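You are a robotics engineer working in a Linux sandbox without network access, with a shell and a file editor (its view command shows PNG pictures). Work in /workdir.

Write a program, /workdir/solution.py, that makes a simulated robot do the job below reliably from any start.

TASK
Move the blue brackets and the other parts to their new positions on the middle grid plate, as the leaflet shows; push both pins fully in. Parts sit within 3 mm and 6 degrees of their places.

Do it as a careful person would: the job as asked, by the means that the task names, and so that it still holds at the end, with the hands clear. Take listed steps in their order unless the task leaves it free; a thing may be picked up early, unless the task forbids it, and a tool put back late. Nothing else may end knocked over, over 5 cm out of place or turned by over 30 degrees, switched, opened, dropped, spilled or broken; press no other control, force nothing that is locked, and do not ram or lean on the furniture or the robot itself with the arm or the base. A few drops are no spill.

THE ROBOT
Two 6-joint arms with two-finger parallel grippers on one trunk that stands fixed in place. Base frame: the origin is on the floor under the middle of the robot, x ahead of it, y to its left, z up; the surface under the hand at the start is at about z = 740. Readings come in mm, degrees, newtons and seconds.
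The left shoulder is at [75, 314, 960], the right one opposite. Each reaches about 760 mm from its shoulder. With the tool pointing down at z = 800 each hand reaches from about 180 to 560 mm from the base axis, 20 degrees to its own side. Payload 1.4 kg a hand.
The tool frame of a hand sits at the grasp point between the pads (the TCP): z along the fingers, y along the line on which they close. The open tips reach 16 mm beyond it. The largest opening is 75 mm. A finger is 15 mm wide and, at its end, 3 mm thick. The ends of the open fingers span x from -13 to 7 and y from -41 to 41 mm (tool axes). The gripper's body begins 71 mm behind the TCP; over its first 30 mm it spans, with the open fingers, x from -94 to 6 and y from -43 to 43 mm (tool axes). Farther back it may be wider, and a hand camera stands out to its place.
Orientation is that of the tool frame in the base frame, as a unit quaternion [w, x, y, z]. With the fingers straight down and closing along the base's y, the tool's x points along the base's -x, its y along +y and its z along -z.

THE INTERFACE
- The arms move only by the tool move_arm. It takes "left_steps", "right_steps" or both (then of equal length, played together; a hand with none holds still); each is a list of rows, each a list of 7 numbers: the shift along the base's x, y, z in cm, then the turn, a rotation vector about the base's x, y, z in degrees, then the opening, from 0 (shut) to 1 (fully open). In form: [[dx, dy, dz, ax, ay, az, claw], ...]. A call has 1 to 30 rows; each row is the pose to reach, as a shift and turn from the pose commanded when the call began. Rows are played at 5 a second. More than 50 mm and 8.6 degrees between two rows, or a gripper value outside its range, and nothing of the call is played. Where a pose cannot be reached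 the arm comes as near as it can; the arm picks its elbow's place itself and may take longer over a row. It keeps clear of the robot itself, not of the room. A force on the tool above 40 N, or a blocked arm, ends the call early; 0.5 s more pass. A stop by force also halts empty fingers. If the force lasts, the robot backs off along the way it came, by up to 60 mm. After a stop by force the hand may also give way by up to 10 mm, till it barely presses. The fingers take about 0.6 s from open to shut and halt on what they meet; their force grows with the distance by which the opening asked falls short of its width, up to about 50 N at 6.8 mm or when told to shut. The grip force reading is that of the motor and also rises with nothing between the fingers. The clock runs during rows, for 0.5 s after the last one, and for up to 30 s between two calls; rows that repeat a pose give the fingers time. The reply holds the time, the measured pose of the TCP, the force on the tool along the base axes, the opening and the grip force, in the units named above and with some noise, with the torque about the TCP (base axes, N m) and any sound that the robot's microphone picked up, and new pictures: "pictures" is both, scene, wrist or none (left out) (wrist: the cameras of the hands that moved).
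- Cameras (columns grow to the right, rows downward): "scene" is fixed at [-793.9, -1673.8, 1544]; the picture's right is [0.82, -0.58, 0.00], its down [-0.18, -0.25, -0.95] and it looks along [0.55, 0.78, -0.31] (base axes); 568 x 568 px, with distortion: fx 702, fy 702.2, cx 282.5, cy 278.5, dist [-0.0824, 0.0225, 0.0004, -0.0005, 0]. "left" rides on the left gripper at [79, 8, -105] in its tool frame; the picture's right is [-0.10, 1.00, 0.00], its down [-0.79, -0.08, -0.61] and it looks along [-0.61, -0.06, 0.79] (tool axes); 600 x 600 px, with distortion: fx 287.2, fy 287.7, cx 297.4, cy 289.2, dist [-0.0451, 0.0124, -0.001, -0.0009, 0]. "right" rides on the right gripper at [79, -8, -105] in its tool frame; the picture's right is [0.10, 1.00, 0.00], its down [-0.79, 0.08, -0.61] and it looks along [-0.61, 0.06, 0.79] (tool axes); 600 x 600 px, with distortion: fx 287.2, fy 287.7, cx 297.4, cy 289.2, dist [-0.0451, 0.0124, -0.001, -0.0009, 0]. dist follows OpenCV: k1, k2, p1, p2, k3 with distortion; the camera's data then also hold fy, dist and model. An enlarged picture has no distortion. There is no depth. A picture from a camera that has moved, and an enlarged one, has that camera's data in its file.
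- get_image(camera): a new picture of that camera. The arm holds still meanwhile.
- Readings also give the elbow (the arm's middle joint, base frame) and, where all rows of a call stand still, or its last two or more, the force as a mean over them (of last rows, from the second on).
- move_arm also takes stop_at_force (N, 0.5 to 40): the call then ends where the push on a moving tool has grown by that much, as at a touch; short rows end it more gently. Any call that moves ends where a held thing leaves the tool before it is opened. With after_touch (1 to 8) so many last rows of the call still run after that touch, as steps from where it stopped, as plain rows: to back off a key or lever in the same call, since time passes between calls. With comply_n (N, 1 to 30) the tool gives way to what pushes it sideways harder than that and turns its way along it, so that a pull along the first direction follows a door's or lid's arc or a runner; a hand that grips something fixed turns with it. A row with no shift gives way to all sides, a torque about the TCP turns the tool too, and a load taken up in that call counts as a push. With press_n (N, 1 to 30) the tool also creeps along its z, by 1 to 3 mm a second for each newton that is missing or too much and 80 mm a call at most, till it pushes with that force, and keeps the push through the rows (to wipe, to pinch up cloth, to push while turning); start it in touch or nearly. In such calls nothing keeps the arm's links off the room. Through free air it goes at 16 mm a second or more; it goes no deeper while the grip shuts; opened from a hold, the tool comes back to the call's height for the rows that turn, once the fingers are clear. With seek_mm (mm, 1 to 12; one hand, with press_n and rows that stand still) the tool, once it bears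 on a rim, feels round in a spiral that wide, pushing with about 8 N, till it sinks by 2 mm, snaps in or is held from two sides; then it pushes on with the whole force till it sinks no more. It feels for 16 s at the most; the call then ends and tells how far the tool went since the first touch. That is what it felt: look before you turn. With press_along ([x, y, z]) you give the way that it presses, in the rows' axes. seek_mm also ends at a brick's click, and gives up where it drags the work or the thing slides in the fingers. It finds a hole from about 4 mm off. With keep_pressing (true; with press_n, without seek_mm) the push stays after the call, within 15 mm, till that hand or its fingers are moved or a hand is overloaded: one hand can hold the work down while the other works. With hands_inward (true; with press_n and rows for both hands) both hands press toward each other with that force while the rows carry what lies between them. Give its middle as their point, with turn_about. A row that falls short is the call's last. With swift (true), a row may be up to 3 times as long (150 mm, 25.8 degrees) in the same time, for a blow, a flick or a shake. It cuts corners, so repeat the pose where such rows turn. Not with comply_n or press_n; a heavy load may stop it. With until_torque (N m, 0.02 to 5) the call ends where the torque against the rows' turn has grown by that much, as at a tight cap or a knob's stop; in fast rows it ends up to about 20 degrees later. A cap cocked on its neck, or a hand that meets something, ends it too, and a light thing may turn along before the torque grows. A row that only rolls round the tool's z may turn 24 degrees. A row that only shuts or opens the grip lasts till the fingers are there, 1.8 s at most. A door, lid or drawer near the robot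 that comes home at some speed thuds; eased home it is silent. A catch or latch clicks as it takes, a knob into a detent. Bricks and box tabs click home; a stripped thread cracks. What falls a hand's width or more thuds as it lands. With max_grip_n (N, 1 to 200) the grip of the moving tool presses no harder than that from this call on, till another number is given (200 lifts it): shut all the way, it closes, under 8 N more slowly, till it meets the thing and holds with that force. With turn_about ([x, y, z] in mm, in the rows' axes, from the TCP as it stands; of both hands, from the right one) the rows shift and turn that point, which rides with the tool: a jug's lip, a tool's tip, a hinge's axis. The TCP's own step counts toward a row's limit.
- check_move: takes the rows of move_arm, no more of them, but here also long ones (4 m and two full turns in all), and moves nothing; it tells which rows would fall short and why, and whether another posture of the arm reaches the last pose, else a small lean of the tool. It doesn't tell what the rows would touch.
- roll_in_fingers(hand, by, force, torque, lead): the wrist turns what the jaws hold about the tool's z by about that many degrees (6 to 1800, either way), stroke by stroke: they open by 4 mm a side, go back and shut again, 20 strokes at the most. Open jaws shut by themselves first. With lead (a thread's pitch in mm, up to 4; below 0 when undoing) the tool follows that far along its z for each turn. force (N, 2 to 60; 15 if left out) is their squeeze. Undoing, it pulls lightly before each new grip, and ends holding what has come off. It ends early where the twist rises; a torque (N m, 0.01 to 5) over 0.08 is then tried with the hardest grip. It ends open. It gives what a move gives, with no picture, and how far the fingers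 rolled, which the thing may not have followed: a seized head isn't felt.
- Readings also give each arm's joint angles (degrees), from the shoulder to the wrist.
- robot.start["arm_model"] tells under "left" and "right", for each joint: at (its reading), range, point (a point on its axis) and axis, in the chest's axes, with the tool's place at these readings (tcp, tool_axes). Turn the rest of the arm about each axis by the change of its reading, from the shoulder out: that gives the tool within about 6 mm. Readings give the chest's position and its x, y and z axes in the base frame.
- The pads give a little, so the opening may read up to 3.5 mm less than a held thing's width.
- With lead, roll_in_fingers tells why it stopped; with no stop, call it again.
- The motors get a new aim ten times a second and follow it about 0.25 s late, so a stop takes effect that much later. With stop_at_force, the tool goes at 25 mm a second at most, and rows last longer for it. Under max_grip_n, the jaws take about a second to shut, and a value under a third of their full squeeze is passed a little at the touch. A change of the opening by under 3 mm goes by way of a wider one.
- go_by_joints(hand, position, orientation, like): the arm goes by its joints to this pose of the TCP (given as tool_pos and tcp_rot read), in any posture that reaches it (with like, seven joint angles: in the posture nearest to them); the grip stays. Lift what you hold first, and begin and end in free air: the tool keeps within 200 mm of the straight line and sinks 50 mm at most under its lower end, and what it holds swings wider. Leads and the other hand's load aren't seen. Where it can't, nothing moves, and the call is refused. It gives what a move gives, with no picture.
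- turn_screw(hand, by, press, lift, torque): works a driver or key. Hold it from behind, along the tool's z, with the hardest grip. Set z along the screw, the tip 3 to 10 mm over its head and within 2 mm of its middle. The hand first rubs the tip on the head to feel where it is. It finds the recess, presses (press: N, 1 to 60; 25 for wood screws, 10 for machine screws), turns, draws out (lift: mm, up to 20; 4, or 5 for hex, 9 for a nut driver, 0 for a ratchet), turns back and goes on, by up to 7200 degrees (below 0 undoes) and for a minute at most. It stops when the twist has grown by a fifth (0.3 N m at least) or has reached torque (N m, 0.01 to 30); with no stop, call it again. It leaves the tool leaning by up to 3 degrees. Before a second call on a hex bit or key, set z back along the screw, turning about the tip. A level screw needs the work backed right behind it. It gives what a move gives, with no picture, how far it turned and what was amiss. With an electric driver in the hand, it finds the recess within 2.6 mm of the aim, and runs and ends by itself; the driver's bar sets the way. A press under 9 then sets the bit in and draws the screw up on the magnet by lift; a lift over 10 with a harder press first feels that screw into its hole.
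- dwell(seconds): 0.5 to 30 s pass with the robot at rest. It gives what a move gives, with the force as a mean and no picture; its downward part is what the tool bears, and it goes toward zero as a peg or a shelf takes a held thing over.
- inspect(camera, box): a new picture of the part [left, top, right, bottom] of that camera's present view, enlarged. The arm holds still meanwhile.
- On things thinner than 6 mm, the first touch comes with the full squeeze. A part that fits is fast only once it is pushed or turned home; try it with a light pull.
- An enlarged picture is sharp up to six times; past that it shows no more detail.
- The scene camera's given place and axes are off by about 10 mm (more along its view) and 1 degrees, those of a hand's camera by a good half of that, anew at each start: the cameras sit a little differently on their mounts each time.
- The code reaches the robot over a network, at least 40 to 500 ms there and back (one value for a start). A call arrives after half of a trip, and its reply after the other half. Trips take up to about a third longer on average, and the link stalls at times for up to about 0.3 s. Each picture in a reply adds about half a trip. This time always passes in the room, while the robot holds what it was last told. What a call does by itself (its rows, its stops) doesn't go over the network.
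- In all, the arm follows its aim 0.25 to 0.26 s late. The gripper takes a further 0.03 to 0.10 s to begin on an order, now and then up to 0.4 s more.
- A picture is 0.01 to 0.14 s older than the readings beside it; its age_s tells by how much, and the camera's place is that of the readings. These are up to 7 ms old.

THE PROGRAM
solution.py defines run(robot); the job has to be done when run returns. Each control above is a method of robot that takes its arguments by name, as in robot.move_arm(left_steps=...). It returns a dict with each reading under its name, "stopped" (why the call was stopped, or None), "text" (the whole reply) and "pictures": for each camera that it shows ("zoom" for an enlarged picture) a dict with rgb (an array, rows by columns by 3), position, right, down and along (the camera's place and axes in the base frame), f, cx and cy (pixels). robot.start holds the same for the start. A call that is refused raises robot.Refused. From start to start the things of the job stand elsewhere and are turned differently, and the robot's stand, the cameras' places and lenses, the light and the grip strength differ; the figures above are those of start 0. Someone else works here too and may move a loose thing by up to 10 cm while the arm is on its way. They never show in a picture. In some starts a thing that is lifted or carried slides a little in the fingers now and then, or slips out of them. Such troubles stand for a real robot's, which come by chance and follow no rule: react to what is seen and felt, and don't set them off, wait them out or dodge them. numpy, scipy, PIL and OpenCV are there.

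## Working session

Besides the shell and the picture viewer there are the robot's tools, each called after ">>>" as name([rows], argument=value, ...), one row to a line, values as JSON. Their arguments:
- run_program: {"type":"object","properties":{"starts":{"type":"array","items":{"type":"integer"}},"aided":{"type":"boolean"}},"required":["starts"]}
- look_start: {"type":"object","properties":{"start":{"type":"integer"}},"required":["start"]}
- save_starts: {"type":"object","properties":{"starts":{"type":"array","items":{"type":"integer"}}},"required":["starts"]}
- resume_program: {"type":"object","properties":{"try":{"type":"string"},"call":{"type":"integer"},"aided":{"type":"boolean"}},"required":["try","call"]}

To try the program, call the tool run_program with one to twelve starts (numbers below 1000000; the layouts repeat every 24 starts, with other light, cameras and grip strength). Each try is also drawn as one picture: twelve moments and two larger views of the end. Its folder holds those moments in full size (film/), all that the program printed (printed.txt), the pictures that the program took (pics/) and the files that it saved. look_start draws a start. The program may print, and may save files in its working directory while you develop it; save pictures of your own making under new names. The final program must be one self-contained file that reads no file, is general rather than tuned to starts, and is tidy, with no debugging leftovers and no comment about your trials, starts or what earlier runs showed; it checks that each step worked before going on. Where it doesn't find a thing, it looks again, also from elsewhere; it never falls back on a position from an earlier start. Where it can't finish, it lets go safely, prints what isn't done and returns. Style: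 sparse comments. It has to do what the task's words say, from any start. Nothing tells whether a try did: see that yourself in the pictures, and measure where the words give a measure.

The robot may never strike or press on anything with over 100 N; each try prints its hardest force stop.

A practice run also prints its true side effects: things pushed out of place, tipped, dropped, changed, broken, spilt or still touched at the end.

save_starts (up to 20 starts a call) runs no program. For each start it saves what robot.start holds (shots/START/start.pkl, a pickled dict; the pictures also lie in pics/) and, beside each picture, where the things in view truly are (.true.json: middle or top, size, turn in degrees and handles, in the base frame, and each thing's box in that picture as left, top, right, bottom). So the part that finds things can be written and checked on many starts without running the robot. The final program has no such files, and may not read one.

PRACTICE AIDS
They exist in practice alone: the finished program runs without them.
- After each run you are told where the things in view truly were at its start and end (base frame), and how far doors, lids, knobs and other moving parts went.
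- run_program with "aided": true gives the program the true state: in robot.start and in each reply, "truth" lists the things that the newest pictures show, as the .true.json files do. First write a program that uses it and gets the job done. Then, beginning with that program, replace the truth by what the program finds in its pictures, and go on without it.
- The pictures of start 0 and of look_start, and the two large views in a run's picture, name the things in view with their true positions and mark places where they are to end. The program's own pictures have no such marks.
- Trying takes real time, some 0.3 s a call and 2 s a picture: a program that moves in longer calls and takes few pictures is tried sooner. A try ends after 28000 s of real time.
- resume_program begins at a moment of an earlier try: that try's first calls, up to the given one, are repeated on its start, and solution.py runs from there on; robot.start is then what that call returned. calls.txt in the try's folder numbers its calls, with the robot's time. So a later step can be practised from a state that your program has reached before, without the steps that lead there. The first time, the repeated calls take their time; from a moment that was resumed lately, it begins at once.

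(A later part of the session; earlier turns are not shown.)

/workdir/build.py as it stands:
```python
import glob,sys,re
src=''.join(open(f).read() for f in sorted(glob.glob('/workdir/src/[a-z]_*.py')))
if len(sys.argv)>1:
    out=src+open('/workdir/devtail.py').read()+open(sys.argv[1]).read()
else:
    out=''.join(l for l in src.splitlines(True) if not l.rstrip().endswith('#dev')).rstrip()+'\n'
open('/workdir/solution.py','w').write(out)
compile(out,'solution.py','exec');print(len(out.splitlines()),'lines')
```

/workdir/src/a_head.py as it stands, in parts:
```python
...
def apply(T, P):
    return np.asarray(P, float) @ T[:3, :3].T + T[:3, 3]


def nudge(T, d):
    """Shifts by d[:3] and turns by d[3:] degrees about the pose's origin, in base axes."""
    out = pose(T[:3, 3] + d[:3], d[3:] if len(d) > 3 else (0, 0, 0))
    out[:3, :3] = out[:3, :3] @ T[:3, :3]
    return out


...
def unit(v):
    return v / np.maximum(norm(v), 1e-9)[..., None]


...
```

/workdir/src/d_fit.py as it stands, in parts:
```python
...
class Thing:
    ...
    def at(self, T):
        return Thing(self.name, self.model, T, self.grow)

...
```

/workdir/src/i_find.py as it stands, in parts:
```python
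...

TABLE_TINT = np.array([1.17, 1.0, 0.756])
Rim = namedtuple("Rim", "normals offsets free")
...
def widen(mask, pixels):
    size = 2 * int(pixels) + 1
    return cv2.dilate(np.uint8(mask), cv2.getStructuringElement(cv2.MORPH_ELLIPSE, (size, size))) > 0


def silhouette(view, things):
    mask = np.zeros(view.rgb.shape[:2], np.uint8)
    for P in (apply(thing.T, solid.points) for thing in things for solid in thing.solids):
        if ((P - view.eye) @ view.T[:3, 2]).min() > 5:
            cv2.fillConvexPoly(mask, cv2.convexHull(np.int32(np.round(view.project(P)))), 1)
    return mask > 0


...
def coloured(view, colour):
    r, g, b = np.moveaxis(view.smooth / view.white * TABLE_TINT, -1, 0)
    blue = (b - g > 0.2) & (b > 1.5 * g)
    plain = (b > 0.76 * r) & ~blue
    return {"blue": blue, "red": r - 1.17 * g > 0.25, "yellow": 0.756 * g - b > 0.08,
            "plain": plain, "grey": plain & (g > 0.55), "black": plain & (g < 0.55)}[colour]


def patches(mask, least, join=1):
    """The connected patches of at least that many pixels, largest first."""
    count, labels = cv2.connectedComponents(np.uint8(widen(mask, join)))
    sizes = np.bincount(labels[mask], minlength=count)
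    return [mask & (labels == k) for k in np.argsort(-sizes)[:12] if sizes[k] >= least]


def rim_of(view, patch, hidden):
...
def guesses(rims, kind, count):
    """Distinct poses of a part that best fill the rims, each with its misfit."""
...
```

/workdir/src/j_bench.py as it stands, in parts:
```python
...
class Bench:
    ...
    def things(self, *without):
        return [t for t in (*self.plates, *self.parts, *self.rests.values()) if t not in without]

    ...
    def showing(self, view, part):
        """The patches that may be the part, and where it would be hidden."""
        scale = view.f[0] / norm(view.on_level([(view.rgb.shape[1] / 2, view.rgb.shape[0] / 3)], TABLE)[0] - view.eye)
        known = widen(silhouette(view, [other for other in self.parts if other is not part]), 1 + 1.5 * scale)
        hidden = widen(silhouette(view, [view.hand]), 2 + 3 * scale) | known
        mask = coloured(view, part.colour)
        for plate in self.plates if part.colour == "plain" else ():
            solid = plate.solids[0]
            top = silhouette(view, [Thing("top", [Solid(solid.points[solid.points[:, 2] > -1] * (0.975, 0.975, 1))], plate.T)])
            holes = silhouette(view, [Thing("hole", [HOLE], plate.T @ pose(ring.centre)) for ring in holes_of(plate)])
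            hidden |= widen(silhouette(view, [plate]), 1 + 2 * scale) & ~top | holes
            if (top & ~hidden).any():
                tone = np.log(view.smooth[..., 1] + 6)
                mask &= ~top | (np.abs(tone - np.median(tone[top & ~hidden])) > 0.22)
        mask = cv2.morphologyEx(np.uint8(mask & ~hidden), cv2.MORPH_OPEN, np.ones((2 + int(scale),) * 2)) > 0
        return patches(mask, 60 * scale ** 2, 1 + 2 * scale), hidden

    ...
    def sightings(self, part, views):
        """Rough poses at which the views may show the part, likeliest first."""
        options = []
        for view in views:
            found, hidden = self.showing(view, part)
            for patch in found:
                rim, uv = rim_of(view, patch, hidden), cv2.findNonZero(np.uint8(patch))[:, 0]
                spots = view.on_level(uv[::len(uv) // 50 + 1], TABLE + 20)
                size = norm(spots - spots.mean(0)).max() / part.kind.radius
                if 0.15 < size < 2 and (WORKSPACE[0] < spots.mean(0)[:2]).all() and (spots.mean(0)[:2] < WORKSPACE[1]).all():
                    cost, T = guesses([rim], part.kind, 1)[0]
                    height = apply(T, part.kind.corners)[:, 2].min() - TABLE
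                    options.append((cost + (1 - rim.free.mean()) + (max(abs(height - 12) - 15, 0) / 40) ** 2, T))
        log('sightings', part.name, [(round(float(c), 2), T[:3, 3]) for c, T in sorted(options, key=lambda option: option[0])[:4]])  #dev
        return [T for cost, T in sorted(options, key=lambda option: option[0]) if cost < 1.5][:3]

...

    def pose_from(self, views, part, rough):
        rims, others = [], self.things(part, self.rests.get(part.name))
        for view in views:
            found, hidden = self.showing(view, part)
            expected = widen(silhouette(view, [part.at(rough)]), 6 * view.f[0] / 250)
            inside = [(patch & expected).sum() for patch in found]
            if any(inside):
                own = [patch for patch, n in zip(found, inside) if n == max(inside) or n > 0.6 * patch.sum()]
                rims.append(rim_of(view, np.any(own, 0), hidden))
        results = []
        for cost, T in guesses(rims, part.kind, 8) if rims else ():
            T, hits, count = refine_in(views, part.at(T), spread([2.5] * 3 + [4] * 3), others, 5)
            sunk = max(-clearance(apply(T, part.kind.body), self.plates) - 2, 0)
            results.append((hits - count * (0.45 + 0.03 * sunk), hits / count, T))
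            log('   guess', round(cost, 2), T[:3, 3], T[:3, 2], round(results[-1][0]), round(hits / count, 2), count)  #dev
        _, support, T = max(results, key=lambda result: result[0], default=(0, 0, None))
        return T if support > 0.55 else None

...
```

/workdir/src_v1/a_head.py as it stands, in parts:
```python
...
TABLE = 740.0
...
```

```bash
            giver.shift(-60 * giver.T[:3, 2], step=6)
        finally:
            del self.rests["giver"]
            if giver.held:
                taker.shift(-80 * taker.T[:3, 2], step=6)
        giver.play(plan_travel(giver, giver.home, [*self.things(), Thing("hand", hand_model(WIDEST, True), taker.T)]))
        self.see_held(taker, None)

    def let_go(self, arm, opening):
        arm.play([arm.aim] * 3, opening=opening)
        arm.held = None
        arm.shift(30 * approach(arm.T), step=6)

    def place(self, arm, goal, opening):
        """Lines the held part up before its seat and feeds it in, looking after each step."""
        part, kind = arm.held, arm.held.kind
        goal = best_stance(arm, kind, goal, inv(arm.grip), opening, self.things(part), True)[1]
        out, clear = goal[:3, :3] @ unit(kind.lead), norm(kind.lead)

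        def tool_at(distance):
            return nudge(goal, out * distance) @ inv(arm.grip)

        def watch(reply):
            self.see_held(arm, reply)
            miss = apply(part.T, kind.mates) - apply(goal, kind.mates)
            log('   off', gap(part.T, goal), reply["stopped"], 'lag', gap(arm.aim, arm.read)[:3])  #dev
            return norm(np.cross(miss, out)).max(), (miss @ out).max()

        def go(distance):
            return watch(arm.correct(tool_at(distance), step=3, picture=True))

        def push():
            return -gap(arm.aim, arm.read)[:3] @ out

        watch(self.travel(arm, tool_at(clear + 14)))
        for _ in range(4):
            for _ in range(4):
                aside, height = go(clear + 3)
                if aside < 2 and height < clear + 6:
                    break
            free = push()
            aside, height = go(clear - 4)
            for _ in range(int(clear / 9) + 3):
                if height < 0.9 or push() - free > 13:
                    break
                aside, height = go(max(height - 9, -3))
            if height < (6 if kind is PIN else 1.5) and aside < kind.play:
                break
            log('   again', aside, height)  #dev
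            if height < clear - 4 and aside < kind.play + 1.5 and kind is not LINK:
                break
            arm.shift(out * (max(push() - free, 0) + max(clear - height, 0) + 5), step=4)
        else:
            raise Trouble(f"the {part.name} won't go into its seat")
        if push() - free > 4:
            arm.shift(out * (push() - free - 3))
        self.let_go(arm, opening)
        part.put(nudge(goal, out * max(height, 0)))

    def push_home(self, pin, goal):
        """Presses on the pin's head with the shut fingertips till it stops."""
        axis = goal[:3, 0]
        out = max((goal[:3, 3] - pin.T[:3, 3]) @ axis, 4)
        turn = tool_turn(np.degrees(np.arctan2(axis[1], axis[0])), 38)
        home = pose(apply(goal, (-16, 0, 0)) - 5 * UP - apply(turn, (-8.2, 0, 16))) @ turn
        arm = max(self.arms, key=lambda arm: min(arm.chain.slack(arm.chain.solve(home)), 12) - norm(gap(arm.aim, home)[:3]) / 100)
        self.look(arm, self.travel(arm, nudge(home, 16 * UP - (out + 22) * axis), 0))
        for beyond, step in ((-out - 16, 4), (-out - 5, 4), (8, 2.5), (6, 2.5)):
            self.look(arm, arm.correct(nudge(home, beyond * axis), step=step, picture=True))
            log('   pushed', gap(arm.T, home), 'lag', gap(arm.aim, arm.read)[:3], arm.force)  #dev
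        arm.shift(-32 * axis, step=5)
        pin.put(goal)

    def lay_down(self, arm):
        """Lays the held part on the freest spot of the table before the plates."""
        part, others = arm.held, self.things(arm.held)
        points = np.vstack([hand_points(WIDEST), apply(arm.grip, part.kind.corners)])
        options = []
        for x, y, yaw in itertools.product((290, 340), range(-200, 201, 50), (-40, 0, 40)):
            tool = pose((x, y, 0)) @ tool_turn(yaw, 10)
            tool[2, 3] = TABLE + 1.5 - apply(tool, points)[:, 2].min()
            room = min(thing.depth(apply(tool, points), 40).min() for thing in others)
            options.append((min(room, 2 * arm.chain.slack(arm.chain.solve(tool))) + 5 * np.random.random(), tool))
        tool = max(options, key=lambda option: option[0])[1]
        self.look(arm, self.travel(arm, nudge(tool, 25 * UP)))
        arm.correct(tool, step=3)
        part.put(arm.T @ arm.grip)
        self.let_go(arm, min(arm.width + 18, WIDEST))
        self.lose(part)

    def confirm(self, part, seat):
        """Checks in a close picture that the part sits in that seat."""
        centre = apply(seat, part.kind.centre)
        view = self.close_up(*self.viewpoints(part, centre, 1)[0], part, centre)
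        doubt = spread({LINK: [2, 0.7, 0.5, 0.5, 0.3, 0.5], PIN: [2, 0.4, 0.4, 0, 0.5, 0.5]}.get(part.kind, [0.7] * 6), seat)
        T, _, fit = refine(view, part.at(seat), doubt, self.things(part, self.rests.get(part.name)), 4)
        log('   confirm', part.name, fit.count, round(fit.support, 2), gap(T, seat))  #dev
        keep('confirm', self, part, seat, [view])  #dev
        if fit.support < 0.6 or part.kind.apart(T, seat) > 1.5:
            shot(self, view)  #dev
            raise Trouble(f"the {part.name} doesn't seem to sit in its place")
        self.settle_in(part, seat)
        shot(self, view)  #dev


E
cat > src/m_job.py <<'E'
# ---------------------------------------------------------------- the job

Goal = namedtuple("Goal", "name kind colour T")
# The leaflet's steps in order: x, y, height and turn on the middle plate, seen from its front.
LEAFLET = [
    ("yellow riser", RISER, "yellow", (25, -50, 0), 90),
    ("red riser", RISER, "red", (25, 100, 0), 90),
    ("first bracket", BRACKET, "blue", (25, -50, 20), 90),
    ("second bracket", BRACKET, "blue", (25, 100, 20), 90),
    ("link", LINK, "plain", (25, 25, 29), 90),
    ("first pin", PIN, "plain", (11, -50, 42), 0),
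    ("second pin", PIN, "plain", (11, 100, 42), 0),
    ("third bracket", BRACKET, "blue", (-50, -125, 0), 0),
    ("first pillar", PILLAR, "yellow", (-75, 75, 0), 0),
    ("second pillar", PILLAR, "yellow", (-75, -25, 0), 0),
    ("strip", STRIP, "plain", (-75, 25, 18.2), 90),
]


class Job(Hands):
    def __init__(self, robot):
        super().__init__(robot)
        self.kit = [Part(name, kind, colour) for name, kind, colour, _, _ in LEAFLET]

    def filled(self, goal):
        return any(part.seated and part.kind is goal.kind and part.colour == goal.colour
                   and part.kind.apart(part.T, goal.T) < 1 for part in self.parts)

    def planner(self, part, goal):
        middle, others = self.plates[0], self.things(part, self.rests.get("giver"))
        stations = seats_on(middle, part.kind)
        if part.kind is LINK:
            stations = [middle.T @ pose((-50, y, 0), (0, 0, 90)) for y in (-40, 0)]
        stations = [T for T in stations if part.kind.apart(T, part.T) > 5 and all(
            other.depth(apply(T, part.kind.points)).min() > 5 for other in self.parts if other is not part)]
        stations.sort(key=lambda T: norm(T[:3, 3] - MEETING))
        return Planner(self.arms, part.kind, goal.T, stations[:10], others)

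    def choose(self, goal):
        """Of the parts that suit a goal and aren't in place yet, the one that is easiest to bring."""
        spare = [part for part in self.kit if part.kind is goal.kind and part.colour == goal.colour
                 and not (part.seated and any(part.kind.apart(part.T, other.T) < 1 for other in self.goals))]
        if len(spare) == 1:
            return spare[0]
        return min(spare, key=lambda part: self.planner(part, goal).take(part.T, part.kind.grasps, 6, 0)[0]
                   + norm(part.T[:3, 3] - goal.T[:3, 3]) / 500)

    def carry(self, part, goal):
        """Takes the part to its goal, or to a place from which it can be taken there."""
        planner = self.planner(part, goal)
        step = planner.first_step(part.T) or planner.any_grasp(part.T)
        if step is None:
            raise Stuck(f"the {part.name} lies where the fingers can't take it")
        arm, grasp, part.T = step
        target = planner.onward(arm, grasp, 28, 2)[1]
        log(part.name, '->', goal.name, arm.hand, describe(grasp, part.T, target), 'call', len(self.robot.calls))  #dev
        self.pick(arm, part, grasp)
        if isinstance(target, Meeting):
            self.hand_over(arm, target)
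            arm, grasp = target.taker, target.grasp
            target = planner.onward(arm, grasp, 28, 1)[1]
        if target is None:
            return self.lay_down(arm)
        self.place(arm, target, grasp.opening)
        if target is goal.T or part.kind is not LINK:
            if part.kind is PIN:
                self.push_home(part, goal.T)
            self.confirm(part, target)

    def fill(self, goal, part):
        tip = apply(inv(goal.T), apply(part.T, [(0, 0, 0), (31, 0, 0)]))
        if part.kind is PIN and norm(tip[:, 1:]).max() < 4 and tip[1, 0] > 3:
            self.push_home(part, goal.T)
            self.confirm(part, goal.T)
        else:
            self.carry(part, goal)

    def free_hands(self):
        for arm in self.arms:
            if arm.held:
                try:
                    self.lay_down(arm)
                except Trouble as trouble:
                    print(f"{trouble}.")
                    if arm.held:
                        self.let_go(arm, WIDEST)
            if arm.T[2, 3] < MEETING[2] - 10:
                arm.shift(min(MEETING[2] - arm.T[2, 3], 60) * approach(arm.T), step=6)

    def work(self):
        views = self.survey()
        self.goals = [Goal(name, kind, colour, self.plates[0].T @ pose(place, (0, 0, turn)))
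                      for name, kind, colour, place, turn in LEAFLET]
        for part in sorted(self.kit, key=lambda part: (part.colour == "plain", -part.kind.radius)):
            self.find(part, views)
        for goal in self.goals:
            if skip(self, goal): continue  #dev
            part = None
            for _ in range(ATTEMPTS):
                try:
                    if part and part not in self.parts:
                        self.find(part)
                    if self.filled(goal):
                        break
                    part = part or self.choose(goal)
                    self.fill(goal, part)
                except Trouble as trouble:
                    print(f"{trouble}; looking for it again.")
                    log('TROUBLE', trouble, len(self.robot.calls))  #dev
                    self.free_hands()
                    self.lose(part)
            if not self.filled(goal):
                raise Stuck(f"the {goal.name} could not be put in its place")

    def withdraw(self):
        self.free_hands()
        for arm in self.arms:
            arm.play(plan_travel(arm, arm.home, self.things()), opening=WIDEST)


def run(robot):
    job = Job(robot)
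    try:
        job.work()
        print("All parts are in place and both pins are home.")
    except (Stuck, Trouble, robot.Refused) as reason:
        undone = [goal.name for goal in job.goals if not job.filled(goal)] if job.goals else ["everything"]
        print(f"Stopped: {reason}. Not done: {', '.join(undone)}.")
    job.withdraw()
E
python3 - <<'E'
p='/workdir/src/h_plan.py';s=open(p).read()
s=s.replace('''    def take(self, T, grasps, limit, detours):''','''    def any_grasp(self, T):
        """The easiest way to lift the part, wherever it can be taken from there."""
        options = [(cost + grasp.cost, (arm, grasp, at)) for grasp, arm in itertools.product(self.kind.all_grasps, self.arms)
                   for cost, at in [self.stance(arm, T, grasp.taking, grasp.opening, False)] if cost < np.inf]
        return min(options, key=lambda option: option[0], default=(0, None))[1]

    def take(self, T, grasps, limit, detours):''')
s=s.replace("hand_points(round(arm.opening if arm.held is None else arm.held.kind.width))","hand_points(round(arm.width if arm.held else arm.opening))")
s=s.replace("    return min(points[:, 2].min() - TABLE, *(thing.depth(points).min() for thing in obstacles))","    return min([points[:, 2].min() - TABLE] + [thing.depth(points).min() for thing in obstacles])")
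open(p,'w').write(s)
p='/workdir/src/a_head.py';s=open(p).read()
s=s.replace("PARKING, HANDOVER","ATTEMPTS = 10\nWORKSPACE = (200, -620), (800, 620)\nPARKING, HANDOVER")
open(p,'w').write(s)
p='/workdir/src/e_models.py';s=open(p).read()
a=s.index('def cradle_model')
s=s[:a]+'''def cradle_model():
    """The room that the cradle may take up to either side of one of its pins."""
    rails = [Solid(box(x, y, (4, top)), drawn=False) for x, top in (((7, 15), 19), ((29, 37), 23))
             for y in ((-69, -4.5), (4.5, 69))]
    return [Solid(box((-16.5, 39.5), (-69, 69), (0, 7)), drawn=False), *rails]


HOLE = Solid(lathe((6.5, 0), (6.5, -0.5), n=10))


'''
open(p,'w').write(s)
p='/workdir/src/f_arm.py';s=open(p).read()
s=s.replace("self.held = self.grip = self.white = None","self.held = self.held_width = self.grip = self.white = None")
open(p,'w').write(s)
p='/workdir/src/d_fit.py';s=open(p).read()
s=s.replace("keep = view.inside(view.project(rows[:, :3]), 5)","keep = view.inside(view.project(rows[:, :3]), 5)")
open(p,'w').write(s)
E
cat > devtail.py <<'E'
import pickle, time, traceback
np.set_printoptions(precision=1, suppress=True, linewidth=170)
LOG = []
SHOTS = []
KEPT = []
OPT = dict(only=None, drops={}, shots=True, keep=True)
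def log(*a):
    LOG.append(' '.join(str(x) for x in a))
def dump_view(v):
    return dict(rgb=v.rgb.astype(np.uint8), f=v.f, c=v.c, dist=v.dist, T=v.T, cov=v.cov, white=v.white, tool=v.hand.T, hand=v.hand.model[0].points[:, 1].max())
def keep(tag, job, part, T, views):
    if OPT['keep'] and views:
        truth = job.robot.truth
        pickle.dump(dict(tag=tag, part=part.name, T=T, last=part.T, views=[dump_view(v) for v in views], plates=[p.T for p in job.plates], truth=truth,
                         parts={p.name: (p.T, p.seated) for p in job.parts}, rests={k: r.T for k, r in job.rests.items()}), open(f'k{len(KEPT):03d}_{tag}.pkl', 'wb'))
        LOG.append(f'   [kept {len(KEPT)} {tag}]'); KEPT.append(1)
def shot(job, view):
    if not OPT['shots']: return
    im = (255 * (view.rgb / 255) ** .7).astype(np.uint8)
    im = cv2.resize(im, None, fx=1.5, fy=1.5, interpolation=cv2.INTER_CUBIC)
    o = Outline(view, job.plates + job.parts, [view.hand] + [r for k, r in job.rests.items() if k == 'giver'], np.zeros(3), 5)
    if len(o.uv):
        off, w = o.measure(view, 2.5)
        for p, f, ww in zip(o.uv, off, w):
            q = (p + .5) * 1.5 - .5
            cv2.circle(im, (int(q[0] * 16), int(q[1] * 16)), 10, (0, 255, 0) if ww > 0 and abs(f) < .8 else (255, 0, 255), -1, cv2.LINE_AA, 4)
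    im = np.ascontiguousarray(im[::-1, ::-1, ::-1])
    SHOTS.append(1)
    cv2.putText(im, str(len(SHOTS)), (160, 230), 0, 1, (255, 255, 255), 2)
    cv2.imwrite(f's{len(SHOTS):03d}.jpg', im, [1, 88])
    LOG[-1] += f' [shot {len(SHOTS)}]'
def describe(g, T, target):
    tool = T @ g.taking
    to = 'lay down' if target is None else f'MEET {target.taker.hand} w{target.grasp.width} at {apply(target.grasp.holding, PAD)}' if isinstance(target, Meeting) else str(target[:3, 3])
    return f"c{g.cost:.1f} w{g.width} at{apply(g.taking, PAD)} from {T[:3, 3]} z{tool[:3, 2]} tilt{np.degrees(np.arcsin(tool[2, 1])):.0f} to {to}"
def skip(job, goal):
    job.robot.job, job.robot.goal = job, goal
    return OPT['only'] is not None and goal.name not in OPT['only']
class Spy:
    """Logs calls; with OPT['drops'] it lets go of a carried part on purpose, to test the recovery."""
    def __init__(s, robot):
        s.robot, s.start, s.Refused, s.calls, s.truth, s.job, s.goal = robot, robot.start, robot.Refused, [], None, None, None
        s.rng = np.random.default_rng(int(abs(robot.start['left_tool_pos'][0]) * 10 + abs(robot.start['right_tool_pos'][1]) * 1000) + OPT.get('seed', 0))
    def __getattr__(s, name):
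        def call(**kw):
            if name == 'move_arm' and s.job and OPT['drops'].get(s.goal.name, 0) > 0:
                for arm in s.job.arms:
                    rows = kw.get(arm.hand + '_steps')
                    if rows and arm.held and len(rows) > 5 and rows[0][6] == 0 and (norm(np.array(rows[-1][:3])) > 5 or s.rng.random() < .25):
                        OPT['drops'][s.goal.name] -= 1
                        k = int(s.rng.integers(2, min(len(rows), 15)))
                        rows = [list(r) for r in rows[:k]] + [list(rows[k - 1]) for _ in range(7)]
                        for r in rows[k - 1:k + 2]: r[6] = min((arm.width + 9) / 75, 1)
                        r = s.robot.move_arm(**{arm.hand + '_steps': rows}, pictures='none')
                        r = dict(r, stopped='test drop'); s.calls.append((name, kw, r, []))
                        LOG.append(f'   !! call {len(s.calls)} TEST DROP at {r[arm.hand + "_tool_pos"]} w {r[arm.hand + "_gripper_width"]}')
                        return r
            r = getattr(s.robot, name)(**kw)
            if r.get('truth'): s.truth = r['truth']
            s.calls.append((name, kw, {k: v for k, v in r.items() if k != 'pictures'}, list(r.get('pictures', {}))))
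            if r.get('stopped') or 'heard' in r['text'] or 'sound' in r['text'] or 'out of reach' in r['text']:
                LOG.append(f'   !! call {len(s.calls)} ' + str(r.get('stopped'))[:150] + ' | ' + ' '.join(l for l in r['text'].split('\n') if 'heard' in l or 'sound' in l or 'out of reach' in l)[:200])
            return r
        return call
plain_run = run
def run(robot):
    spy = Spy(robot)
    try:
        plain_run(spy)
    except Exception:
        traceback.print_exc(); LOG.append(traceback.format_exc())
    finally:
        open('log.txt', 'w').write('\n'.join(LOG) + '\n')
        pickle.dump(spy.calls, open('calls.pkl', 'wb'))
E
cat > dl.py <<'E'
exec(open('lab.py').read())
import sys,os
VERB=True
def log(*a):
    if VERB: print(*a)
def keep(*a): pass
def shot(*a): pass
class R: pass
def job_for(s=0):
    r=R();r.start=pickle.load(open(f'shots/{s}/start.pkl','rb'));return Job(r)
def set_goals(J): J.goals=[Goal(n,k,c,J.plates[0].T@pose(p,(0,0,t))) for n,k,c,p,t in LEAFLET]
def load_view(d):
    v=View(dict(rgb=d['rgb'],f=d['f'][0],fy=d['f'][1],cx=d['c'][0],cy=d['c'][1],dist=d['dist'],right=(1,0,0),down=(0,1,0),along=(0,0,1),position=(0,0,0)))
    v.T,v.cov,v.white=d['T'],d['cov'],d['white'];v.hand=Thing('hand',hand_model(75),d['tool'],2.);return v
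def load(f):
    d=pickle.load(open(f,'rb'));J=job_for()
    J.plates=[Thing('plate',plate_model(4,6 if k==0 else 3),T) for k,T in enumerate(d['plates'])];set_goals(J)
    K={p.name:p for p in J.kit}
    for n,(T,se) in d['parts'].items(): K[n].put(T,se);J.parts.append(K[n])
    J.rests={k:Thing('cradle',cradle_model(),T,1.) for k,T in d['rests'].items() if k!='giver'}
    part=K[d['part']];part.T=d['last']
    return J,part,d['T'],[load_view(v) for v in d['views']],d
E
cat > v5.py <<'E'
exec(open('dl.py').read())
V=pickle.load(open('views.pkl','rb'))
for s in map(int,sys.argv[1:]):
    J=job_for(s);t=time.time()
    for a in J.arms: J.calibrate(a,View(J.robot.start['pictures'][a.hand]))
    views=[]
    VERB=len(sys.argv)<4
    for tag,rep in pickle.load(open(f'runs/008_start{s}/log.pkl','rb')):
        if tag in('mid','r','l'):
            a=J.arms[tag!='l'];a.take(rep)
            if not J.plates: J.find_plate([J.look(a,rep)],(4,6),'grey')
            if J.plates: views.append(J.look(a,rep))
    for _ in range(2): J.find_plate(views,(4,3),'black')
    if not J.plates: print(s,'NO PLATE');continue
    G=pose((520,40,760))@inv(J.plates[0].T)
    print(s,gap(J.plates[0].T,pose((520,40,760)))[[0,1,5]],[gap(G@p.T,pose((560,-215 if p.T[1,3]<0 else 295,760)))[[0,1,5]] for p in J.plates[1:]])
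    set_goals(J);out=[]
    for part in sorted(J.kit,key=lambda part:(part.colour=='plain',-part.kind.radius)):
        if part.colour!='plain': out.append(int(J.find_seated(part,views)))
        else:
            S=J.sightings(part,views)
            if S: J.settle_in(part,S[0]);out.append(apply(G@S[0],part.kind.centre).round().tolist())
    print('  ',out,round(time.time()-t))
E
python3 v5.py 2 3
```

```text
cal left 0.95 [ 5.92 -4.52 -7.16 -0.22  0.64  0.22]
cal right 0.94 [-1.21  1.73  3.89  0.2   0.13  0.02]
   look right 0 0.0 1 [0. 0. 0. 0. 0. 0.]
plate grey 0.85 [520.88  43.14 760.  ] [520.07  41.8  760.  ] 296 0.96
   look right 249 0.96 1 [-1.27  0.77  0.92 -0.75  0.12  0.06]
   look right 91 0.97 1 [ 3.26  0.13  1.15  0.34 -0.48 -0.29]
   look left 40 1.0 1 [-4.48 -2.86 -2.27 -0.09  3.35  2.92]
plate black 0.14 [ 560.11 -211.97  760.  ] [ 561.92 -213.06  760.  ] 174 0.81
plate black 0.4 [557.57 296.56 760.  ] [559.05 296.96 760.  ] 202 0.76
2 [-0.04  1.63  0.26] [array([ 0.4 , -0.33, -0.05]), array([ 0.18,  0.14, -0.08])]
seated yellow riser 0.19 [609.13 247.11 760.  ] 126 0.98
seated red riser 0.33 [ 636.62 -238.23  760.  ] 107 1.0
seated first bracket 0.09 [484.06 271.72 760.  ] 209 0.9
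seated second bracket 0.13 [ 511.34 -163.7   760.  ] 222 0.89
seated third bracket 0.15 [608.82 347.11 760.  ] 190 0.83
seated first pillar 0.33 [ 536.71 -263.61  760.  ] 58 0.74
seated second pillar 0.36 [ 486.72 -263.8   760.  ] 61 0.75
sightings link [(0.05, array([ 504.31, -356.48,  791.44])), (0.53, array([ 466.74, -296.33,  794.42])), (0.67, array([467.26, 432.31, 846.62])), (0.75, array([536.08, 287.07, 838.57]))]
sightings strip [(0.15, array([728.89, 447.79, 731.53])), (0.54, array([ 492.66, -244.39,  812.71])), (0.56, array([ 460.99, -261.84,  821.07])), (0.63, array([ 494.95, -231.27,  810.28]))]
sightings first pin [(0.03, array([475.63, 429.74, 769.56])), (0.05, array([472.45, 476.4 , 767.64])), (0.12, array([477.62, 429.88, 765.94])), (0.19, array([475.81, 477.59, 765.45]))]
sightings second pin [(0.05, array([472.45, 476.4 , 767.64])), (0.51, array([ 522.62, -241.7 ,  790.55])), (0.55, array([ 481.4 , -280.4 ,  790.53])), (0.6, array([496.44, 488.86, 766.38]))]
   [1, 1, 1, 1, 1, 1, 1, [507.0, -354.0, 803.0], [731.0, 445.0, 735.0], [486.0, 429.0, 777.0], [483.0, 475.0, 775.0]] 7
cal left 0.97 [-4.48  3.6  -0.24 -0.84 -0.12  0.43]
cal right 0.88 [-5.48  1.43  1.02  0.08 -0.22  0.23]
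   look right 0 0.0 1 [0. 0. 0. 0. 0. 0.]
plate grey 0.31 [517.8   41.82 760.  ] [519.39  40.67 760.  ] 303 0.96
   look right 252 0.96 1 [-2.9   1.97  2.71 -1.06 -0.99  0.38]
   look right 100 0.98 1 [-5.16 -1.16  0.24  0.44 -0.34 -0.26]
   look left 55 0.98 1 [ 4.32 -1.96  0.79  0.24  0.78 -1.76]
plate black 0.44 [562.31 294.4  760.  ] [564.16 294.88 760.  ] 202 0.76
plate black 0.53 [ 549.38 -212.13  760.  ] [ 555.36 -215.38  760.  ] 175 0.78
3 [-0.41  0.53 -1.  ] [array([0.15, 0.08, 0.01]), array([ 0.2 , -0.56, -0.07])]
seated yellow riser 0.19 [613.33 244.01 760.  ] 124 0.98
seated red riser 0.68 [ 629.83 -242.1   760.  ] 106 1.0
seated first bracket 0.09 [488.78 271.17 760.  ] 208 0.92
seated second bracket 0.14 [ 506.25 -164.77  760.  ] 225 0.9
seated third bracket 0.15 [615.06 343.99 760.  ] 184 0.84
seated first pillar 0.31 [ 479.38 -264.28  760.  ] 62 0.77
seated second pillar 0.35 [ 529.38 -265.22  760.  ] 58 0.86
sightings link [(0.17, array([546.7 , 414.94, 789.58])), (0.4, array([472.57, 462.83, 869.2 ])), (0.5, array([ 449.6 , -398.68,  762.48])), (0.62, array([ 510.74, -228.76,  819.68]))]
sightings strip [(0.07, array([583.69, 495.97, 745.24])), (0.5, array([ 641.89, -247.24,  804.97])), (0.52, array([429.67, 440.83, 818.73])), (0.56, array([ 461.58, -248.61,  814.5 ]))]
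sightings first pin [(0.25, array([454.38, 451.36, 766.09])), (0.29, array([445.3 , 490.73, 768.06])), (0.46, array([ 523.4 , -246.9 ,  783.33])), (0.5, array([453.89, 448.23, 770.78]))]
sightings second pin [(0.29, array([445.3 , 490.73, 768.06])), (0.46, array([ 523.4 , -246.9 ,  783.33])), (0.51, array([ 629.65, -200.99,  769.04])), (0.55, array([ 470.74, -275.78,  785.1 ]))]
   [1, 1, 1, 1, 1, 1, 1, [550.0, 407.0, 794.0], [576.0, 497.0, 748.0], [455.0, 444.0, 772.0], [445.0, 483.0, 774.0]] 5
```

```bash
cd /workdir && python3 - <<'E'
p='/workdir/src/j_bench.py';s=open(p).read()
s=s.replace('''        mask = coloured(view, part.colour)
        for plate in self.plates if part.colour == "plain" else ():''','''        own = coloured(view, part.colour)
        mask = coloured(view, "plain") if part.colour in PLAIN else own
        for plate in self.plates if part.colour in PLAIN else ():''')
s=s.replace('''        return patches(mask, 60 * scale ** 2, 1 + 2 * scale), hidden''','''        return [patch for patch in patches(mask, 60 * scale ** 2, 1 + 2 * scale) if own[patch].mean() > 0.25], hidden''')
s=s.replace('''                    height = apply(T, part.kind.corners)[:, 2].min() - TABLE
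                    options.append((cost + (1 - rim.free.mean()) + (max(abs(height - 12) - 15, 0) / 40) ** 2, T))''','''                    height = apply(T, part.kind.corners)[:, 2].min() - TABLE
                    drop, ray = height - np.clip(height, 0, 24), unit(apply(T, part.kind.centre) - view.eye)
                    options.append((cost + (1 - rim.free.mean()) + (drop / 50) ** 2, nudge(T, -drop * ray / ray[2])))''')
a=s.index('    def pose_from');b=s.index('        results = []')
s=s[:a]+'''    def pose_from(self, views, part, rough):
        others, shown = self.things(part, self.rests.get(part.name)), [self.showing(view, part) for view in views]
        for margin, count in ((10, 1), (3, 8)):
            rims = []
            for view, (found, hidden) in zip(views, shown):
                expected = widen(silhouette(view, [part.at(rough)]), margin * view.f[0] / 250)
                inside = [(patch & expected).sum() for patch in found]
                if any(inside):
                    own = [patch for patch, n in zip(found, inside) if n == max(inside) or n > 0.8 * patch.sum() and count > 1]
                    rims.append(rim_of(view, np.any(own, 0), hidden))
            if not rims:
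                return None
            options = guesses(rims, part.kind, count)
            rough = options[0][1]
'''+s[b:]
s=s.replace("for cost, T in guesses(rims, part.kind, 8) if rims else ():","for cost, T in options:")
s=s.replace("max(results, key=lambda result: result[0], default=(0, 0, None))","max(results, key=lambda result: result[0])")
open(p,'w').write(s)
p='/workdir/src/i_find.py';s=open(p).read()
s=s.replace('TABLE_TINT = ','PLAIN = ("plain", "grey", "black")\nTABLE_TINT = ')
open(p,'w').write(s)
p='/workdir/src/m_job.py';s=open(p).read()
s=s.replace('LINK, "plain"','LINK, "grey"').replace('STRIP, "plain"','STRIP, "black"').replace('(part.colour == "plain", -part','(part.colour in PLAIN, -part')
open(p,'w').write(s)
E
sed -i "s/part.colour=='plain'/part.colour in PLAIN/; s/part.colour!='plain'/part.colour not in PLAIN/" v5.py
python3 v5.py 1 3 4 5 6 7 8 9 10 11 12
cat > opt.py <<'E'
E
python3 build.py opt.py
```

```text
cal left 0.9 [ 1.35 -5.59 -5.46 -0.34  0.26  0.21]
cal right 0.94 [ 2.15  1.92 -9.85  0.01 -0.23  0.13]
1 [-0.03 -5.8   0.78] [array([ 0.15, -0.08, -0.07]), array([ 0.04,  0.2 , -0.04])]
   [1, 0, 1, 1, 1, 1, 1, [467.0, -384.0, 806.0], [703.0, 449.0, 744.0], [386.0, 316.0, 772.0], [614.0, -104.0, 772.0]] 6
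3 [-0.41  0.53 -1.  ] [array([0.15, 0.08, 0.01]), array([ 0.2 , -0.56, -0.07])]
   [1, 1, 1, 1, 1, 1, 1, [459.0, -400.0, 775.0], [576.0, 497.0, 748.0], [455.0, 444.0, 772.0], [445.0, 483.0, 774.0]] 7
4 [  2.24 -10.     0.56] [array([ 0.11, -0.25, -0.09]), array([0.01, 0.19, 0.01])]
   [1, 0, 1, 1, 1, 1, 1, [468.0, -359.0, 776.0], [515.0, 481.0, 748.0], [619.0, -238.0, 763.0], [634.0, -200.0, 769.0]] 6
5 [ 0.94 -4.54 -1.25] [array([ 0.14, -0.41, -0.12]), array([-0.09,  0.06,  0.02])]
   [1, 0, 1, 1, 1, 1, 1, [444.0, 438.0, 786.0], [660.0, 472.0, 747.0], [620.0, -118.0, 766.0], [484.0, -276.0, 778.0]] 6
6 [ 1.18  4.48 -2.31] [array([ 0.52, -0.33, -0.02]), array([ 0.15,  0.02, -0.02])]
   [1, 1, 1, 1, 1, 1, 1, [476.0, -373.0, 791.0], [622.0, 450.0, 745.0], [427.0, 401.0, 772.0], [418.0, 357.0, 769.0]] 7
7 [ 2.16 -7.2  -3.42] [array([ 0.42, -0.36, -0.05]), array([ 0.  ,  0.14, -0.02])]
   [1, 0, 1, 1, 1, 1, 1, [444.0, 407.0, 795.0], [657.0, 468.0, 744.0], [532.0, -249.0, 781.0], [604.0, -239.0, 776.0]] 5
8 [  1.4  -10.27  -3.68] [array([ 0.23, -0.13, -0.08]), array([ 0.11, -0.06,  0.06])]
   [1, 0, 1, 1, 1, 1, 1, [462.0, -355.0, 807.0], [501.0, 475.0, 746.0], [409.0, 298.0, 777.0], [387.0, 342.0, 776.0]] 5
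9 [3.53 0.02 3.13] [array([ 0.03, -0.37, -0.11]), array([0.06, 0.27, 0.01])]
   [1, 1, 1, 1, 1, 1, 1, [588.0, -373.0, 762.0], [510.0, 495.0, 744.0], [517.0, -259.0, 770.0], [534.0, -260.0, 766.0]] 5
10 [ 0.37 -5.01 -1.85] [array([ 0.33, -0.5 , -0.14]), array([0.12, 0.13, 0.04])]
   [1, 0, 1, 1, 1, 1, 1, [453.0, -372.0, 776.0], [613.0, 463.0, 749.0], [409.0, 392.0, 772.0], [408.0, 443.0, 771.0]] 4
11 [ 5.58 21.24  1.57] [array([ 0.25, -0.2 , -0.04]), array([0.06, 0.3 , 0.04])]
   [1, 1, 1, 1, 1, 1, 1, [482.0, -410.0, 754.0], [683.0, 471.0, 744.0], [467.0, 418.0, 774.0], [461.0, 467.0, 773.0]] 5
12 [-4.86 -2.26  1.86] [array([ 0.07, -0.31, -0.1 ]), array([ 0.24,  0.07, -0.05])]
   [1, 1, 1, 1, 1, 1, 1, [491.0, -379.0, 757.0], [618.0, 463.0, 746.0], [426.0, 396.0, 771.0], [430.0, 444.0, 773.0]] 5
1735 lines
```

>>> run_program(starts=[13,14], aided=true)

```text
start 13: the program ran to its end; ended at 812 s after 308 calls; force stops 0; side effects: none; picture: runs/014_start13/film.png
truly, at the start (base frame, mm): fork bracket middle [485.0, 270.0, 774.0], turned -90.0 degrees; fork bracket middle [510.0, -165.0, 774.0], turned 0.0 degrees; fork bracket middle [610.0, 345.0, 774.0], turned 0.0 degrees; riser middle [635.0, -240.0, 765.0], turned -90.0 degrees; riser middle [610.0, 245.0, 765.0], turned 0.0 degrees; rest pillar middle [485.0, -265.0, 768.0], turned -90.0 degrees; rest pillar middle [535.0, -265.0, 768.0], turned -90.0 degrees; test strip middle [607.0, 446.0, 755.0], turned 25.0 degrees; drilled link middle [573.0, -357.0, 753.0], turned 11.0 degrees; clevis pin middle [388.0, 352.0, 764.0], turned -96.0 degrees; clevis pin middle [384.0, 304.0, 764.0], turned -96.0 degrees; pin cradle middle [387.0, 328.0, 751.0], turned -96.0 degrees
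truly, at the end (base frame, mm): fork bracket middle [546.0, 140.0, 794.0], turned -90.0 degrees; fork bracket middle [546.0, -10.0, 794.0], turned 90.0 degrees; fork bracket middle [470.0, -85.0, 774.0], turned 0.0 degrees; riser middle [545.0, 140.0, 765.0], turned -90.0 degrees; riser middle [545.0, -10.0, 765.0], turned -90.0 degrees; rest pillar middle [445.0, 115.0, 768.0], turned -45.0 degrees; rest pillar middle [445.0, 15.0, 768.0], turned -60.0 degrees; test strip middle [445.0, 65.0, 781.0], turned -90.0 degrees; drilled link middle [546.0, 64.0, 802.0], turned -90.0 degrees; clevis pin middle [543.0, 140.0, 801.0], turned -90.0 degrees; clevis pin middle [542.0, -10.0, 801.0], turned -91.0 degrees; pin cradle middle [388.0, 327.0, 751.0], turned -95.0 degrees
the link won't go into its seat; looking for it again.
All parts are in place and both pins are home.

start 14: the program ran to its end; ended at 695 s after 264 calls; force stops 0; side effects: none; picture: runs/014_start14/film.png
truly, at the start (base frame, mm): fork bracket middle [485.0, 270.0, 774.0], turned -90.0 degrees; fork bracket middle [510.0, -165.0, 774.0], turned 0.0 degrees; fork bracket middle [610.0, 345.0, 774.0], turned 0.0 degrees; riser middle [635.0, -240.0, 765.0], turned -90.0 degrees; riser middle [610.0, 245.0, 765.0], turned 0.0 degrees; rest pillar middle [485.0, -265.0, 768.0], turned -90.0 degrees; rest pillar middle [535.0, -265.0, 768.0], turned -90.0 degrees; test strip middle [651.0, 467.0, 755.0], turned -20.0 degrees; drilled link middle [530.0, -385.0, 753.0], turned 20.0 degrees; clevis pin middle [384.0, 489.0, 764.0], turned -121.0 degrees; clevis pin middle [360.0, 448.0, 764.0], turned -121.0 degrees; pin cradle middle [373.0, 467.0, 751.0], turned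 -121.0 degrees
truly, at the end (base frame, mm): fork bracket middle [546.0, 140.0, 794.0], turned -90.0 degrees; fork bracket middle [546.0, -10.0, 794.0], turned 90.0 degrees; fork bracket middle [470.0, -85.0, 774.0], turned 0.0 degrees; riser middle [545.0, 140.0, 765.0], turned 90.0 degrees; riser middle [545.0, -10.0, 765.0], turned -90.0 degrees; rest pillar middle [445.0, 115.0, 768.0], turned -45.0 degrees; rest pillar middle [445.0, 15.0, 768.0], turned -45.0 degrees; test strip middle [445.0, 65.0, 781.0], turned -90.0 degrees; drilled link middle [546.0, 65.0, 802.0], turned 90.0 degrees; clevis pin middle [543.0, 140.0, 801.0], turned -90.0 degrees; clevis pin middle [543.0, -10.0, 801.0], turned -90.0 degrees; pin cradle middle [375.0, 463.0, 751.0], turned -123.0 degrees
All parts are in place and both pins are home.
```

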